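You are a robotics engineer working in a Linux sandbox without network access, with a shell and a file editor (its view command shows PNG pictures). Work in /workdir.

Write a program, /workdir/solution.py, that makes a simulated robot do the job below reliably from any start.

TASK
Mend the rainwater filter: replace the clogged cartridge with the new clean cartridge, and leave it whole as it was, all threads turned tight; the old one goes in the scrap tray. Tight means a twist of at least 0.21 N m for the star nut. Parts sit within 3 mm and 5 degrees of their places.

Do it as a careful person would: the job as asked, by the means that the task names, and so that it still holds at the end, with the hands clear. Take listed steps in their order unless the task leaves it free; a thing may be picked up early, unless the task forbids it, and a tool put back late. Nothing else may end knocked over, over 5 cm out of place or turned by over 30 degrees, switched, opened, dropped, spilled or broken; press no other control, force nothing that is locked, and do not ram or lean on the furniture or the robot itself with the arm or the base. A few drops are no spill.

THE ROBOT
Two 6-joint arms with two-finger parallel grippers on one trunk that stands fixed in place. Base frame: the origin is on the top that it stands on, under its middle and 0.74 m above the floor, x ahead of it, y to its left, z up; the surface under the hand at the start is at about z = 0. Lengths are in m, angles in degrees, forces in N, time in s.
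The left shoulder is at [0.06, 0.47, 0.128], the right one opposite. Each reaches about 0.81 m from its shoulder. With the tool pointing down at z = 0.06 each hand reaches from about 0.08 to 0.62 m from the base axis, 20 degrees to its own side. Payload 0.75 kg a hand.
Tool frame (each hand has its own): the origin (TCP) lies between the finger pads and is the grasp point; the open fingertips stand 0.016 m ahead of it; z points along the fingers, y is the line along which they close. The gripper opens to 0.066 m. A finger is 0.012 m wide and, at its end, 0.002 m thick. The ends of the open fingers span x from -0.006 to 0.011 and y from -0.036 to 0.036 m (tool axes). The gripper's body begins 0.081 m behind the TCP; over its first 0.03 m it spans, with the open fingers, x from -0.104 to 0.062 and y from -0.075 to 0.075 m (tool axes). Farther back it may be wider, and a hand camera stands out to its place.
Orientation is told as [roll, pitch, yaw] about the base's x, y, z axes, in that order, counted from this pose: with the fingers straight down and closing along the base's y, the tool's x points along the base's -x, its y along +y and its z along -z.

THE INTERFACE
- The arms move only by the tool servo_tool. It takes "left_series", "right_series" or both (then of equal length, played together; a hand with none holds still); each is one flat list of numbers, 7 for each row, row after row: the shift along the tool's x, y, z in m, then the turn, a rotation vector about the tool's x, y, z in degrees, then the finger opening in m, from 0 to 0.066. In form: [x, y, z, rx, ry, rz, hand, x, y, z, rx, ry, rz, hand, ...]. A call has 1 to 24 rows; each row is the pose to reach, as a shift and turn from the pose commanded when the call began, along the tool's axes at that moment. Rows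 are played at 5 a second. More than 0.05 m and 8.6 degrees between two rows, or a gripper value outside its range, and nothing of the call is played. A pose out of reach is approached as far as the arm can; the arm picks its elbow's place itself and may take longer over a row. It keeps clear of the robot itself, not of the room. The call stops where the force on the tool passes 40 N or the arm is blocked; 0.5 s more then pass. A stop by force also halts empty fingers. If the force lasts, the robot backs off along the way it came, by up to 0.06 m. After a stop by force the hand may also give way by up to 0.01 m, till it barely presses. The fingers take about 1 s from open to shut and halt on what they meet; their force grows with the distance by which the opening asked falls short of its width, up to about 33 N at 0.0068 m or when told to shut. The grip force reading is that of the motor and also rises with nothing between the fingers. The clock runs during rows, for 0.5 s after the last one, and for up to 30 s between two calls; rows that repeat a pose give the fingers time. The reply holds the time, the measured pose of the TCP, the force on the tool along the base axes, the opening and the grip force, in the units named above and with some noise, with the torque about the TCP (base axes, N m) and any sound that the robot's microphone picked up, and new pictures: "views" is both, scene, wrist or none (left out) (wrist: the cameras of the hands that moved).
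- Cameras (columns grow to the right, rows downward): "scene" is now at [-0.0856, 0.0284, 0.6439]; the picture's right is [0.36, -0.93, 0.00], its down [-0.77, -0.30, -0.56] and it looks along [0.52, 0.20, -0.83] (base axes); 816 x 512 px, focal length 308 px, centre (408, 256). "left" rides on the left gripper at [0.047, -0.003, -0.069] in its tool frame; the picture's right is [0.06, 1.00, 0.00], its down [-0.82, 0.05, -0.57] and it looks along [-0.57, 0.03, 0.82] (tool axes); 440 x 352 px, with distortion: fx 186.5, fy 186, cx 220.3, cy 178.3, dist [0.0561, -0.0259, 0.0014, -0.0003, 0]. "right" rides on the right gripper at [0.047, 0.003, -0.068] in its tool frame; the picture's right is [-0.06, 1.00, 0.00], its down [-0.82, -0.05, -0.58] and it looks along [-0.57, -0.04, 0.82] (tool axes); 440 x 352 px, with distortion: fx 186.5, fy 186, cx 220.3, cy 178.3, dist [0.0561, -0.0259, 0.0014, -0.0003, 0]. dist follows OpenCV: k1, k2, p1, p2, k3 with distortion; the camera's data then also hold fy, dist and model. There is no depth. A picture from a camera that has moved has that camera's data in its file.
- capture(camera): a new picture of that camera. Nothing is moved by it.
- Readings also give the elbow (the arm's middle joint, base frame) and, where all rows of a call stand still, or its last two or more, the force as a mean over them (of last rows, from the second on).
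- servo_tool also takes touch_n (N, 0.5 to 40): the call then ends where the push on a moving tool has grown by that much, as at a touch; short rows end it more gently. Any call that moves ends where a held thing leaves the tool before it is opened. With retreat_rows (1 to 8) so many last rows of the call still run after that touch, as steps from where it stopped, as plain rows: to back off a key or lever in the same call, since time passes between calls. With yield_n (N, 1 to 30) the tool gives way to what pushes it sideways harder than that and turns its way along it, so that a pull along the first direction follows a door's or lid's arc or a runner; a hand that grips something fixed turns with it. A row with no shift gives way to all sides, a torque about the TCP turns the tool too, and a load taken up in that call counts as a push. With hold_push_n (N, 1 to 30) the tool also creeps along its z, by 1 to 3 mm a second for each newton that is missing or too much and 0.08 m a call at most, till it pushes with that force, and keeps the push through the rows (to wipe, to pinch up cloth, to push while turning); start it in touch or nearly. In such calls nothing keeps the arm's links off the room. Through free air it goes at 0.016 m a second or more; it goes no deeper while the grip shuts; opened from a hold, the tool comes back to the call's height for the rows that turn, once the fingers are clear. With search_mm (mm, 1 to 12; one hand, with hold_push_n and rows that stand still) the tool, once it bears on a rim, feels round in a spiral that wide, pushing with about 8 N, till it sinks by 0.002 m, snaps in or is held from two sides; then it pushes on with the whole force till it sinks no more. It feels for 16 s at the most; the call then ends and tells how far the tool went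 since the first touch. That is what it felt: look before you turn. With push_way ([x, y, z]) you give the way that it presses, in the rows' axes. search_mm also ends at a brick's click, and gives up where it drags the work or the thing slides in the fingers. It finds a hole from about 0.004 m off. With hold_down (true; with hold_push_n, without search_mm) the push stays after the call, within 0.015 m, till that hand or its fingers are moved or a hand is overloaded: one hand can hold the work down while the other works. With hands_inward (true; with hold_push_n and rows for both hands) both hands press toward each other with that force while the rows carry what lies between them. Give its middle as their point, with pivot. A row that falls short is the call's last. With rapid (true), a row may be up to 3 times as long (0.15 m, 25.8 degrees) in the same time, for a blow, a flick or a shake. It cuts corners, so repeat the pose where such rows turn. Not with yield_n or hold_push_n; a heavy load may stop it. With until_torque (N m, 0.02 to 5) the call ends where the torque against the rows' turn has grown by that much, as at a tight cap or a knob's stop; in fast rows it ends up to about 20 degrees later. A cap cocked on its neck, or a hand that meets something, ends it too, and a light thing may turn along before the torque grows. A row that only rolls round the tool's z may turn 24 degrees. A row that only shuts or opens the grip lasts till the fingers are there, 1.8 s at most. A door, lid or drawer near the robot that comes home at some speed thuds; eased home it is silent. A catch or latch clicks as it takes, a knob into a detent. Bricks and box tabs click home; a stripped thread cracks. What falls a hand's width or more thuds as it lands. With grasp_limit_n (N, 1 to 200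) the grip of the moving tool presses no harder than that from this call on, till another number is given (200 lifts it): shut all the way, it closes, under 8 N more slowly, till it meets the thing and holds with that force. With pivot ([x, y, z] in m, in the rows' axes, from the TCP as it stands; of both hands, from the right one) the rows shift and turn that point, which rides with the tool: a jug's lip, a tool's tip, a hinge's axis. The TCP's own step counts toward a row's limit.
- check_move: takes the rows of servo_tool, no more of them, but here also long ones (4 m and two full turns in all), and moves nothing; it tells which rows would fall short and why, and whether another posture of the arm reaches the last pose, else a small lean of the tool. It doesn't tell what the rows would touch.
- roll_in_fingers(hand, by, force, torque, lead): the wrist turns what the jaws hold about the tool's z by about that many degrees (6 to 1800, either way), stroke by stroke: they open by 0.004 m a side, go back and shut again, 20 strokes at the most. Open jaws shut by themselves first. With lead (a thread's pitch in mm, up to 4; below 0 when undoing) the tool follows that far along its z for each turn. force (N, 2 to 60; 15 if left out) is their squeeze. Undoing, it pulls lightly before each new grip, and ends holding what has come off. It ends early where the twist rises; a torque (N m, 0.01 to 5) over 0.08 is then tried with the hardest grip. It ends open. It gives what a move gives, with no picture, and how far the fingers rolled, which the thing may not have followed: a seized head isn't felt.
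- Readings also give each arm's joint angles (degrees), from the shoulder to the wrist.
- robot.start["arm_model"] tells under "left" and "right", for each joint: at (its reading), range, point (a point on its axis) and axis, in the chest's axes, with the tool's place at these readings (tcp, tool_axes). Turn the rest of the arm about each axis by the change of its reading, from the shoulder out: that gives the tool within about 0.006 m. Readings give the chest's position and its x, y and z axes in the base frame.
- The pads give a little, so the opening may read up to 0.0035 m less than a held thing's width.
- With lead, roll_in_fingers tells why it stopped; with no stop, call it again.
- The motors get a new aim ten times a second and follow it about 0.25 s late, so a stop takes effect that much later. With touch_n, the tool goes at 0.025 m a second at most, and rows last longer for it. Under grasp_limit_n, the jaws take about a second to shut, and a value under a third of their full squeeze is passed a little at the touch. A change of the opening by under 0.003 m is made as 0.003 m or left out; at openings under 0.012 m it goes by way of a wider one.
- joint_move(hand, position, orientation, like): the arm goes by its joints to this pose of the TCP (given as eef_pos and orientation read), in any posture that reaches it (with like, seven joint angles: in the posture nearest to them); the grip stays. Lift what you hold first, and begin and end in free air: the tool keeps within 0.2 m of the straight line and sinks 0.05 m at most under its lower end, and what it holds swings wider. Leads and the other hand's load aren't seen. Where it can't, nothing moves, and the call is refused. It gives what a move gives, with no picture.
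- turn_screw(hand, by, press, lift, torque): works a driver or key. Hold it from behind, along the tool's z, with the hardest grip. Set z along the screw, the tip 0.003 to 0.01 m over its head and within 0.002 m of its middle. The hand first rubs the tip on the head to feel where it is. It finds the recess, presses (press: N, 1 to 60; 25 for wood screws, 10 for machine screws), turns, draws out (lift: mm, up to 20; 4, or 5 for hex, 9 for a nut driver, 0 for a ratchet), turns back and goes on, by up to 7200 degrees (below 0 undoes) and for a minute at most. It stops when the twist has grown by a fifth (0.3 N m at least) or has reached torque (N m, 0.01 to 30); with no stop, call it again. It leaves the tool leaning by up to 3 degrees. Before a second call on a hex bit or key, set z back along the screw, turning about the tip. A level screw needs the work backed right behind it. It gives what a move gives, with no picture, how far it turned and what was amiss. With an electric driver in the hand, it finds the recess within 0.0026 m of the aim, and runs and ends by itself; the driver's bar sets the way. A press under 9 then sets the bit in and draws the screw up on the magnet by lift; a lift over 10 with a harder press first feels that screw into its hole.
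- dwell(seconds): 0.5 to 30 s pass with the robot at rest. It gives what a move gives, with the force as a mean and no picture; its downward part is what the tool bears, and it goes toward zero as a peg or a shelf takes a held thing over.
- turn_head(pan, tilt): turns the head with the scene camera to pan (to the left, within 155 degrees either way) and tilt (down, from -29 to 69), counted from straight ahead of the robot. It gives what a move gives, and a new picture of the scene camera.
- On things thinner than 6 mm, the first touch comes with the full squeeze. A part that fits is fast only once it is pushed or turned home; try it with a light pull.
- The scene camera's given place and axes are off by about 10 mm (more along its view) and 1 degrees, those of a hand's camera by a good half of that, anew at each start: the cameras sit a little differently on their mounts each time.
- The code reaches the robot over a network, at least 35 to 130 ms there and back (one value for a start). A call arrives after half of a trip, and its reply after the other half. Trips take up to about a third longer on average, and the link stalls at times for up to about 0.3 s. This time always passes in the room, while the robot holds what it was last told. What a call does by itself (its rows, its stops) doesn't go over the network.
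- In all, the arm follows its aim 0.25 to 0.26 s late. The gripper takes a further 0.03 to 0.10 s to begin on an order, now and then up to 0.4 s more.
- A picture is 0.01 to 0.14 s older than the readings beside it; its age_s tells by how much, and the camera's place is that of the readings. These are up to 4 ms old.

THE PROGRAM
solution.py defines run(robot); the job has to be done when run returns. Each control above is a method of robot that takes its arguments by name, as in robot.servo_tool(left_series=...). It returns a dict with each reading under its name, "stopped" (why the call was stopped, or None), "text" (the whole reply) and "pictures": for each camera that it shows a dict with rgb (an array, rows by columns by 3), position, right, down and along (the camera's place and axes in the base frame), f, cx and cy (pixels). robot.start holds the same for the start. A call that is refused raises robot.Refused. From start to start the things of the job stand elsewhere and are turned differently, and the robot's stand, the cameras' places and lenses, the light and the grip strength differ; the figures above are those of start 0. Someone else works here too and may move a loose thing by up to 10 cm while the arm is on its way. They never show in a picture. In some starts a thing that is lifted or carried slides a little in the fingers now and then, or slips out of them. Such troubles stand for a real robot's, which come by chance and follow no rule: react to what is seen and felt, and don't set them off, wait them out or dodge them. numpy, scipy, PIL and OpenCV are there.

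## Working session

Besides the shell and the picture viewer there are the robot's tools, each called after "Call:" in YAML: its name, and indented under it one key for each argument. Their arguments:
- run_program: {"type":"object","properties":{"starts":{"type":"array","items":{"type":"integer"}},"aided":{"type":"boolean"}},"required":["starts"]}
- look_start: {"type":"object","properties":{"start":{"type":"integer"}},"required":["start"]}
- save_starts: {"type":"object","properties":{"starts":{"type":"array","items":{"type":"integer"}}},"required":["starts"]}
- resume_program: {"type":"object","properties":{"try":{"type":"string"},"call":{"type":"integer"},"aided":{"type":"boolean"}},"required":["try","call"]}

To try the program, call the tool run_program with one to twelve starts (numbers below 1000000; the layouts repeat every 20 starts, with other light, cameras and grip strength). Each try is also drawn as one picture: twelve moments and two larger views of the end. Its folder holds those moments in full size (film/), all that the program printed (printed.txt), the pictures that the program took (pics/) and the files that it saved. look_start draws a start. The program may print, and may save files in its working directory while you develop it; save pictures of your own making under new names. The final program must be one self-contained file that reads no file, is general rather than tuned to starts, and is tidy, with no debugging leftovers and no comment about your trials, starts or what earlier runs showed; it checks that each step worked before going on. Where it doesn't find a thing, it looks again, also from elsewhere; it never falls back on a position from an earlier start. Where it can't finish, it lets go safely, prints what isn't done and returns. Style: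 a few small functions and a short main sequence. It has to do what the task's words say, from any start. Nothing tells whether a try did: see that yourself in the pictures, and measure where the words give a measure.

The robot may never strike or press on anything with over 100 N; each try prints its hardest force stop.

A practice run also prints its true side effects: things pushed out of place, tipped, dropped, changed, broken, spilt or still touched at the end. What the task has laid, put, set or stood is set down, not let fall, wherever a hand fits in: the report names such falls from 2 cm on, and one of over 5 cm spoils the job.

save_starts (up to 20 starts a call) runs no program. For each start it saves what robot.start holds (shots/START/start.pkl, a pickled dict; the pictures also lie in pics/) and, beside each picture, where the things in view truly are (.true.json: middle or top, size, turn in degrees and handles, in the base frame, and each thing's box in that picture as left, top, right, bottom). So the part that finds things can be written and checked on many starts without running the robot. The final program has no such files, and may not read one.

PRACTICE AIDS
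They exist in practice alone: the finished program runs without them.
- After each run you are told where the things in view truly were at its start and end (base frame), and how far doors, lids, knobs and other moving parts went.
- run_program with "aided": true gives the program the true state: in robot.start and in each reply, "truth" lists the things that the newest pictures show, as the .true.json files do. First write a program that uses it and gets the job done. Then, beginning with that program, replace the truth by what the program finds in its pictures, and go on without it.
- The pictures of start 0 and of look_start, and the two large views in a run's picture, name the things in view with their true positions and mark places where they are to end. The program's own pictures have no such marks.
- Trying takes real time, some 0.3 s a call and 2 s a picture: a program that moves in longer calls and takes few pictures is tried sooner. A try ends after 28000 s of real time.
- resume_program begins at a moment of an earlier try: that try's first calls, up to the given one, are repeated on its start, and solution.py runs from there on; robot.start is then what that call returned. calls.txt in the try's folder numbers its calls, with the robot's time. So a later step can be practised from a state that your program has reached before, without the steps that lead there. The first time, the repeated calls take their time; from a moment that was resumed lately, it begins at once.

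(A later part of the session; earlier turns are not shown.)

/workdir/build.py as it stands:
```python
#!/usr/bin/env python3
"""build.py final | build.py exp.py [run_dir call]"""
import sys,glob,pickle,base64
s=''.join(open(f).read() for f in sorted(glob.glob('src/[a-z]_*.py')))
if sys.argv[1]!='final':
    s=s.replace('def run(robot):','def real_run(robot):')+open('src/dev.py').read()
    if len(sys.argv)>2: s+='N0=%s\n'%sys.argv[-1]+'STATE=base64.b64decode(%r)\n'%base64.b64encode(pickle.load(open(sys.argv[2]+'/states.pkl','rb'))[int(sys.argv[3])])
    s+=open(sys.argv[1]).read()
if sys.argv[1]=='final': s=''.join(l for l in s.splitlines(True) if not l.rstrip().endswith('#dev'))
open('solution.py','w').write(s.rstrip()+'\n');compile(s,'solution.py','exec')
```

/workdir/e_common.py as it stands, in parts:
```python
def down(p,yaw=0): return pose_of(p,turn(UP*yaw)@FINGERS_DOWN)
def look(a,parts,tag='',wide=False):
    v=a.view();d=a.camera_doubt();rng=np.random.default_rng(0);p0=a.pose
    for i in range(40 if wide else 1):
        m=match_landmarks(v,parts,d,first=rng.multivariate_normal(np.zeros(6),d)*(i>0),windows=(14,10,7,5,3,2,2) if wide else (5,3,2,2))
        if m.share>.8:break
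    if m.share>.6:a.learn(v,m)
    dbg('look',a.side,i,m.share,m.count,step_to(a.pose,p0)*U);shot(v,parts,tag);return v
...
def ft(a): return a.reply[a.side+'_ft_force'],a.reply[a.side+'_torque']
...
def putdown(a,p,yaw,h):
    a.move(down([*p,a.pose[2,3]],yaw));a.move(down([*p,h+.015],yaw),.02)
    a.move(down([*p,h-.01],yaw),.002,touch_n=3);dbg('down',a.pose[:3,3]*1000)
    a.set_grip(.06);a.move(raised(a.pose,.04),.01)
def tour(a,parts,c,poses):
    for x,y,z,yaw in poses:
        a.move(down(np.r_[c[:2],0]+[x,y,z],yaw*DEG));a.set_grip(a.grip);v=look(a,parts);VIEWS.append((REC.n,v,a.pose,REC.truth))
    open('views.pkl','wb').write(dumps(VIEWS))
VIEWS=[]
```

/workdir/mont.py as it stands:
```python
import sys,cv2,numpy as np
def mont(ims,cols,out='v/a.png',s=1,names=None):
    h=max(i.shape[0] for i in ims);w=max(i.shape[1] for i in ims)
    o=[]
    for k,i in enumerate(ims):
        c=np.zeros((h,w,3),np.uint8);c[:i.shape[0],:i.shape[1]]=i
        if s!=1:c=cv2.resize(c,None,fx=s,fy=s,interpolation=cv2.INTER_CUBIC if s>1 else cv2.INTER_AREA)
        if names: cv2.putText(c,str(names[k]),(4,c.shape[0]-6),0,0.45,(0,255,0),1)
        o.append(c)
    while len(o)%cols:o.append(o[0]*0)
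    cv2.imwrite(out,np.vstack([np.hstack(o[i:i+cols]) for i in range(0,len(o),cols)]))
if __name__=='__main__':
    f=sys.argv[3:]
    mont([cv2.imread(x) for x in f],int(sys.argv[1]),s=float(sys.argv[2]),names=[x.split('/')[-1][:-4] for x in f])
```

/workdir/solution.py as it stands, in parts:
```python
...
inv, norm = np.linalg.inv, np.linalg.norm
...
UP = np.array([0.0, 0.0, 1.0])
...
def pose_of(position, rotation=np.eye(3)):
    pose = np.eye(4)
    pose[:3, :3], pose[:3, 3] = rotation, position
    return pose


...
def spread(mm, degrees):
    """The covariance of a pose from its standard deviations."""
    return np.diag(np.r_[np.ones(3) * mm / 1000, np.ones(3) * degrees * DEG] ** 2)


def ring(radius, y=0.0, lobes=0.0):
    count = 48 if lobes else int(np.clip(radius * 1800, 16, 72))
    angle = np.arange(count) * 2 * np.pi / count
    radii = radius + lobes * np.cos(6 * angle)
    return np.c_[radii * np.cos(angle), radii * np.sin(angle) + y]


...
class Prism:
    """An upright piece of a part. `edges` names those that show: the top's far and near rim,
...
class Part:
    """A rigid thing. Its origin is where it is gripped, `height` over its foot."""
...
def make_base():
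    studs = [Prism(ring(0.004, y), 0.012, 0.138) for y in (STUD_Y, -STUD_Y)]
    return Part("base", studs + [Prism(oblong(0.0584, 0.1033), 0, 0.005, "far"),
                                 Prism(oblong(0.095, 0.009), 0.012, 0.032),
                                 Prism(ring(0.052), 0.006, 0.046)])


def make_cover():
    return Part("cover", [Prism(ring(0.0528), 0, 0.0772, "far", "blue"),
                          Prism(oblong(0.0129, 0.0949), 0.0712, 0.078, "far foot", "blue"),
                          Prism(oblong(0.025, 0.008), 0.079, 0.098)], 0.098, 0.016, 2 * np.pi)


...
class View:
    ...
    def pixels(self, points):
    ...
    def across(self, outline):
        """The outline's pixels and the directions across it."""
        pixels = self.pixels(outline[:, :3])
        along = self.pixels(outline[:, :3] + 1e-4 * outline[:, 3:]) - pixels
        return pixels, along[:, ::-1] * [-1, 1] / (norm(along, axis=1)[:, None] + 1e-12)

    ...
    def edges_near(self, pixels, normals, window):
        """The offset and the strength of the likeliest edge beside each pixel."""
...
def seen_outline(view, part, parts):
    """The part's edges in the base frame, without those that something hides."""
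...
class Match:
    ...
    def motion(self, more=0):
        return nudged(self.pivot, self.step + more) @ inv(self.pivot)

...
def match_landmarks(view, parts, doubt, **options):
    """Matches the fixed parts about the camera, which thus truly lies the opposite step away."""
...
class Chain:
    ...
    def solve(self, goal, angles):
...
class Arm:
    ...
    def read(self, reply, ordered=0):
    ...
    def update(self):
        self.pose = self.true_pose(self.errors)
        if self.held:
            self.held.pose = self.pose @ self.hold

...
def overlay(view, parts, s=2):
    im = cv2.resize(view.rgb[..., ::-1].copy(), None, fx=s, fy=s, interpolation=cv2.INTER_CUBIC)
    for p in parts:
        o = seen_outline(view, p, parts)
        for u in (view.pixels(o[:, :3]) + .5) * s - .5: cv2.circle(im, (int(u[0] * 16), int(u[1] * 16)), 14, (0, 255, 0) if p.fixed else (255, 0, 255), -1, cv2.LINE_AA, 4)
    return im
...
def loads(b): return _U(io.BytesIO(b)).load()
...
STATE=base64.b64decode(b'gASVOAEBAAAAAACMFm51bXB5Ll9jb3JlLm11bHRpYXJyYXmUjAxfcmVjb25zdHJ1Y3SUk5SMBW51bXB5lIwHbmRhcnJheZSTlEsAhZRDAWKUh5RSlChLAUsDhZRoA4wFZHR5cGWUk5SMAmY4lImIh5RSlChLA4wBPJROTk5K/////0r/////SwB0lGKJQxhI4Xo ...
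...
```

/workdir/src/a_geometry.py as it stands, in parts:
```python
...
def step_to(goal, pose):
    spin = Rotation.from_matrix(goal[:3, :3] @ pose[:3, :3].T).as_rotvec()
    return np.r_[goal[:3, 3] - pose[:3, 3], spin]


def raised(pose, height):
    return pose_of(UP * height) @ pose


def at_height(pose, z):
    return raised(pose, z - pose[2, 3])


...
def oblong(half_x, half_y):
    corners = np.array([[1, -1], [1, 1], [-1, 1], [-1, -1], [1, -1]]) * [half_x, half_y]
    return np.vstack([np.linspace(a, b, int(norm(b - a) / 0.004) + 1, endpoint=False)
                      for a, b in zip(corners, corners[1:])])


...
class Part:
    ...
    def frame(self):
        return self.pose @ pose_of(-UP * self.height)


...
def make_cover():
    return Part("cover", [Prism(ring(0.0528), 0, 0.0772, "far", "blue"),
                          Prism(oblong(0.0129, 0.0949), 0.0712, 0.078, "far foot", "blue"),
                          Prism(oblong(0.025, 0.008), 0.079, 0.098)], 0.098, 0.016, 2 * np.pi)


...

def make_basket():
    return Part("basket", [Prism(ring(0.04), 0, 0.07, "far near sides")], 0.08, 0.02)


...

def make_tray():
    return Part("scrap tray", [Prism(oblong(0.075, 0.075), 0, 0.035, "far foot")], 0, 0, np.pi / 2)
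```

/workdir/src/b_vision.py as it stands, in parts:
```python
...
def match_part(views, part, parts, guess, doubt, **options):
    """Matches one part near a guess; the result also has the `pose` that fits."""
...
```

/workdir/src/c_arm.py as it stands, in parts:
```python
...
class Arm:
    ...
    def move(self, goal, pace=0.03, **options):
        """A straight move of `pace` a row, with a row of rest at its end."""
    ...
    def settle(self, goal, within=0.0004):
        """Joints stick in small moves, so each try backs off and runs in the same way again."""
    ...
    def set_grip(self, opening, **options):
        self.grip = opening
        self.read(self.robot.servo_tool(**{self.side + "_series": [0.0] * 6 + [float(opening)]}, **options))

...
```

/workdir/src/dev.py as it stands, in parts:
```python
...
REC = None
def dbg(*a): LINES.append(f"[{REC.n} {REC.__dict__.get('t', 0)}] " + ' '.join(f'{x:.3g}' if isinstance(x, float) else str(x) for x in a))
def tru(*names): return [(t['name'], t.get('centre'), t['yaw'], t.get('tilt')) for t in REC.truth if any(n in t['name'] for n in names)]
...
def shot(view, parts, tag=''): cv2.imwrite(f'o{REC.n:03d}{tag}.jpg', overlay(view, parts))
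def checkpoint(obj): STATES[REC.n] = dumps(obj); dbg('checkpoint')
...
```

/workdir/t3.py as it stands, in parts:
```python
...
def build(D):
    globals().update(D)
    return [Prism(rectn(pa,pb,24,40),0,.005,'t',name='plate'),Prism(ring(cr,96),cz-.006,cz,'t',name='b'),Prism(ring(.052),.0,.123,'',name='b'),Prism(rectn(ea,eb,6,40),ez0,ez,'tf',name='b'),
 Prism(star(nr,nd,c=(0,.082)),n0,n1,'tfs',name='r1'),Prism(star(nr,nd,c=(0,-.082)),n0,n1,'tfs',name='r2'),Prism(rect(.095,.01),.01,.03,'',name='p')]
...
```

View /workdir/v/a.png

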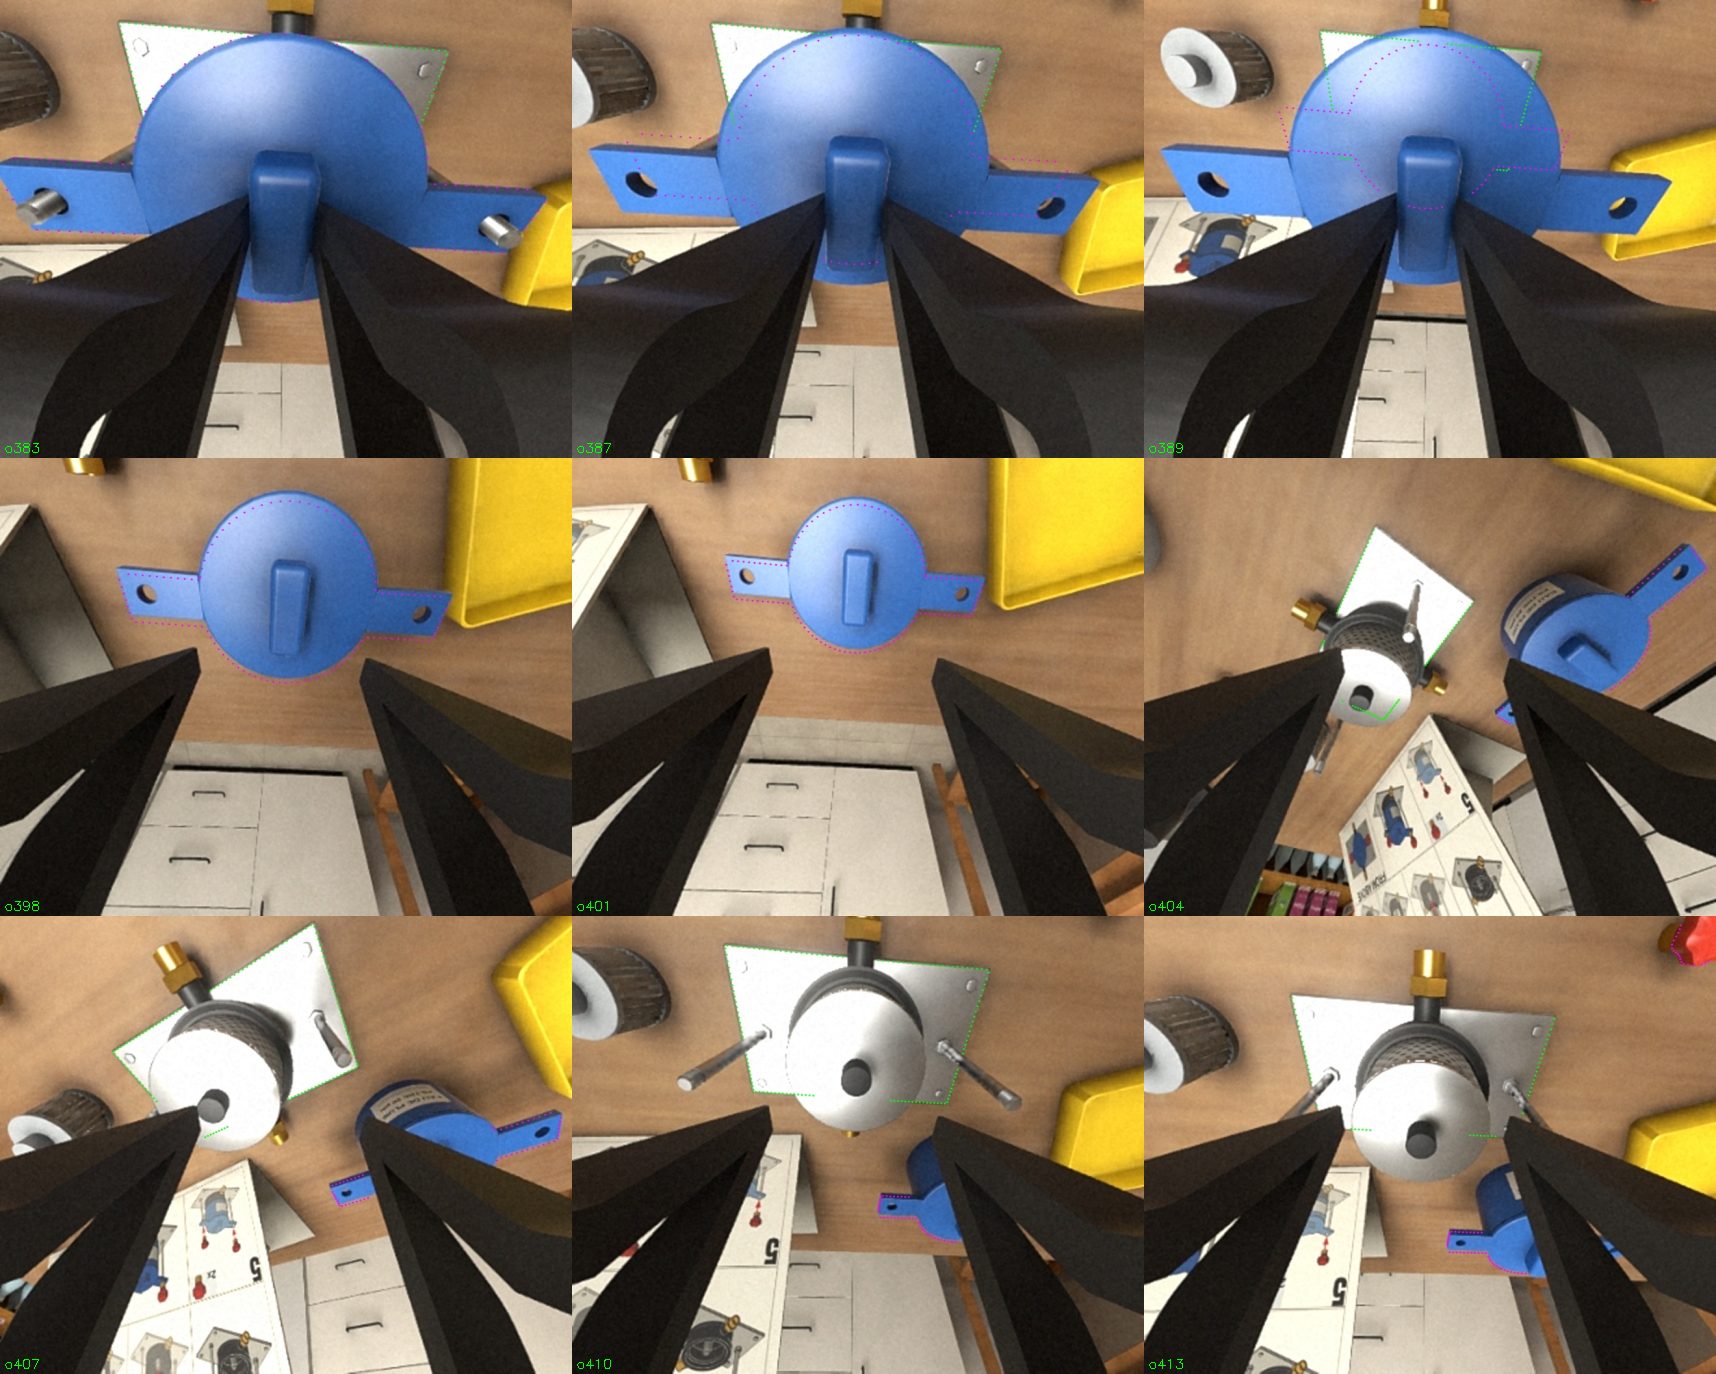

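```bash
cd /workdir
cat > dims.py <<'EOF'
import solution as S
from solution import *
from scipy.spatial import cKDTree
from mont import mont
def fitdims(views,build,D,ws=(6,5,4,3,3,2,2,2),cam=True):
    for w in ws:
        A=np.eye(len(D))*1e6;b=np.zeros(len(D));P=build(D);Ps=[build({**D,k:D[k]+1e-6}) for k in D];md=[]
        for v in views:
            if cam and w<4:
                m=match_landmarks(v,P,spread(1,.3),windows=(3,2));v.pose=inv(m.motion())@v.pose
            ol=lambda P:np.vstack([seen_outline(v,p,P) for p in P if p.fixed])
            o=ol(P)
            if not len(o):continue
            px,n=v.across(o);d,g=v.edges_near(px,n,w);J=[]
            for Q in Ps:
                o2=ol(Q);dd,i=cKDTree(o2[:,:3]).query(o[:,:3]);J.append(((v.pixels(o2[i,:3])-px)*n).sum(1)/1e-6*(dd<1e-5))
            J=np.array(J).T;wt=np.clip(g/12,0,1)**2/(1+(d/(w/3))**2);A+=J.T@(J*wt[:,None]);b+=J.T@(wt*d);md.append(np.median(abs(d)))
        for k,x in zip(D,np.linalg.solve(A,b)):D[k]+=x
    print(round(np.mean(md),3),{k:round(float(D[k])*1000,1) for k in D})
    return build(D)
def crop(v,P,c,r=70,s=4):
    im=overlay(v,P,s);u=(v.pixels(np.array(c))*s).astype(int);im=np.pad(im,((r*s,)*2,(r*s,)*2,(0,0)));u=np.clip(u,0,None);return im[u[1]:u[1]+2*r*s,u[0]:u[0]+2*r*s]
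def at(p,pos,fixed=True): p.pose=pose_of(np.array(pos)+UP*p.height);p.fixed=fixed;return p
EOF
cat > t7.py <<'EOF'
from dims import *
V=loads(open('runs/007_start0/views.pkl','rb').read())
def b1(D):
    globals().update(D)
    return [at(make_base(),[.27,.03,0]),at(Part('s',[Prism(ring(r),.036,z,'far near'),Prism(ring(kr),z+.001,kz,'far foot sides')]),[.27,.03,0])]
vs=[v[1] for v in V[-4:]];P=fitdims(vs,b1,dict(r=.042,z=.1,kr=.008,kz=.115));ims=[crop(v,P,[.27,.03,.09]) for v in vs[1:]]
def b2(D):
    globals().update(D)
    return [at(make_base(),[.27,.03,0]),at(make_cover(),[.27,.03,.046]),at(Part('s',[Prism(ring(r),0,z,'far near foot sides'),Prism(ring(kr),z+.001,kz,'far near foot sides')]),[x,y,0])]
vs=[v[1] for v in V[:5]];P=fitdims(vs,b2,dict(r=.028,z=.063,kr=.01,kz=.078,x=.246,y=-.156));ims+=[crop(v,P,[.246,-.156,.06]) for v in vs[1:4]]
mont(ims,3)
EOF
python3 t7.py
```

```text
0.151 {'r': 42.6, 'z': 98.6, 'kr': 8.8, 'kz': 114.6}
0.182 {'r': 27.6, 'z': 59.8, 'kr': 10.6, 'kz': 77.3, 'x': 245.0, 'y': -156.0}
```

View /workdir/v/a.png

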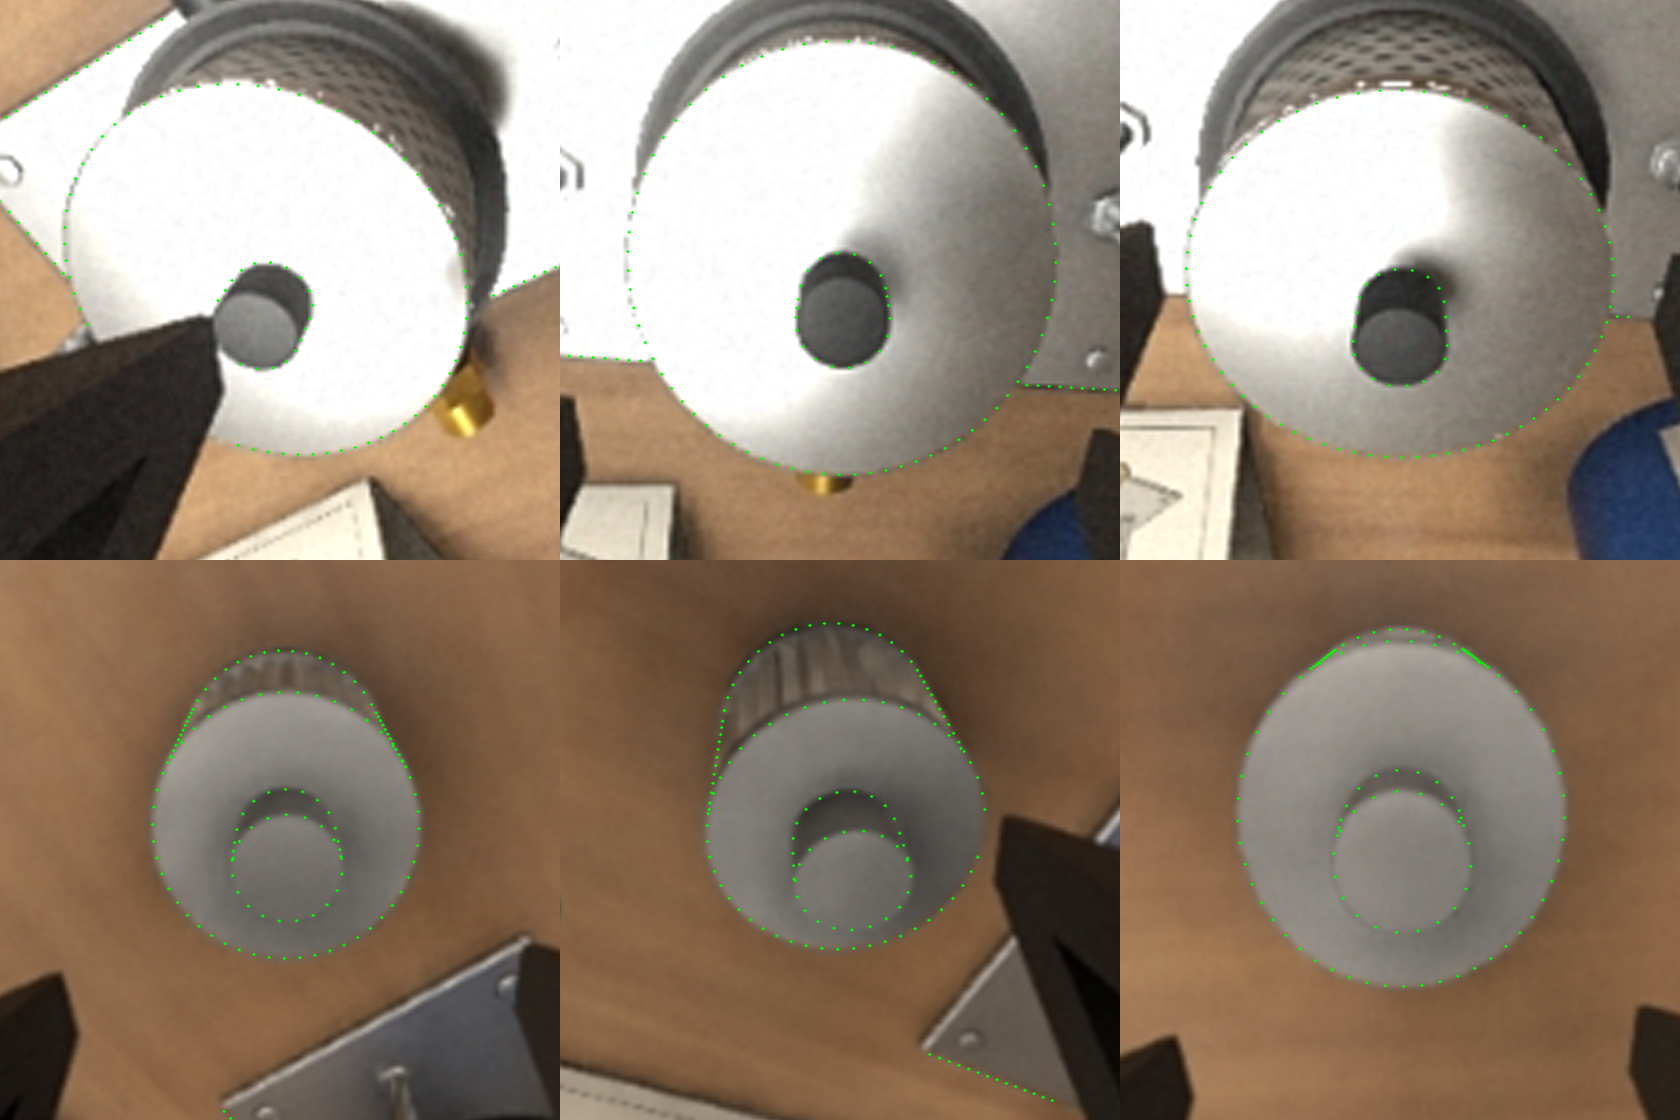

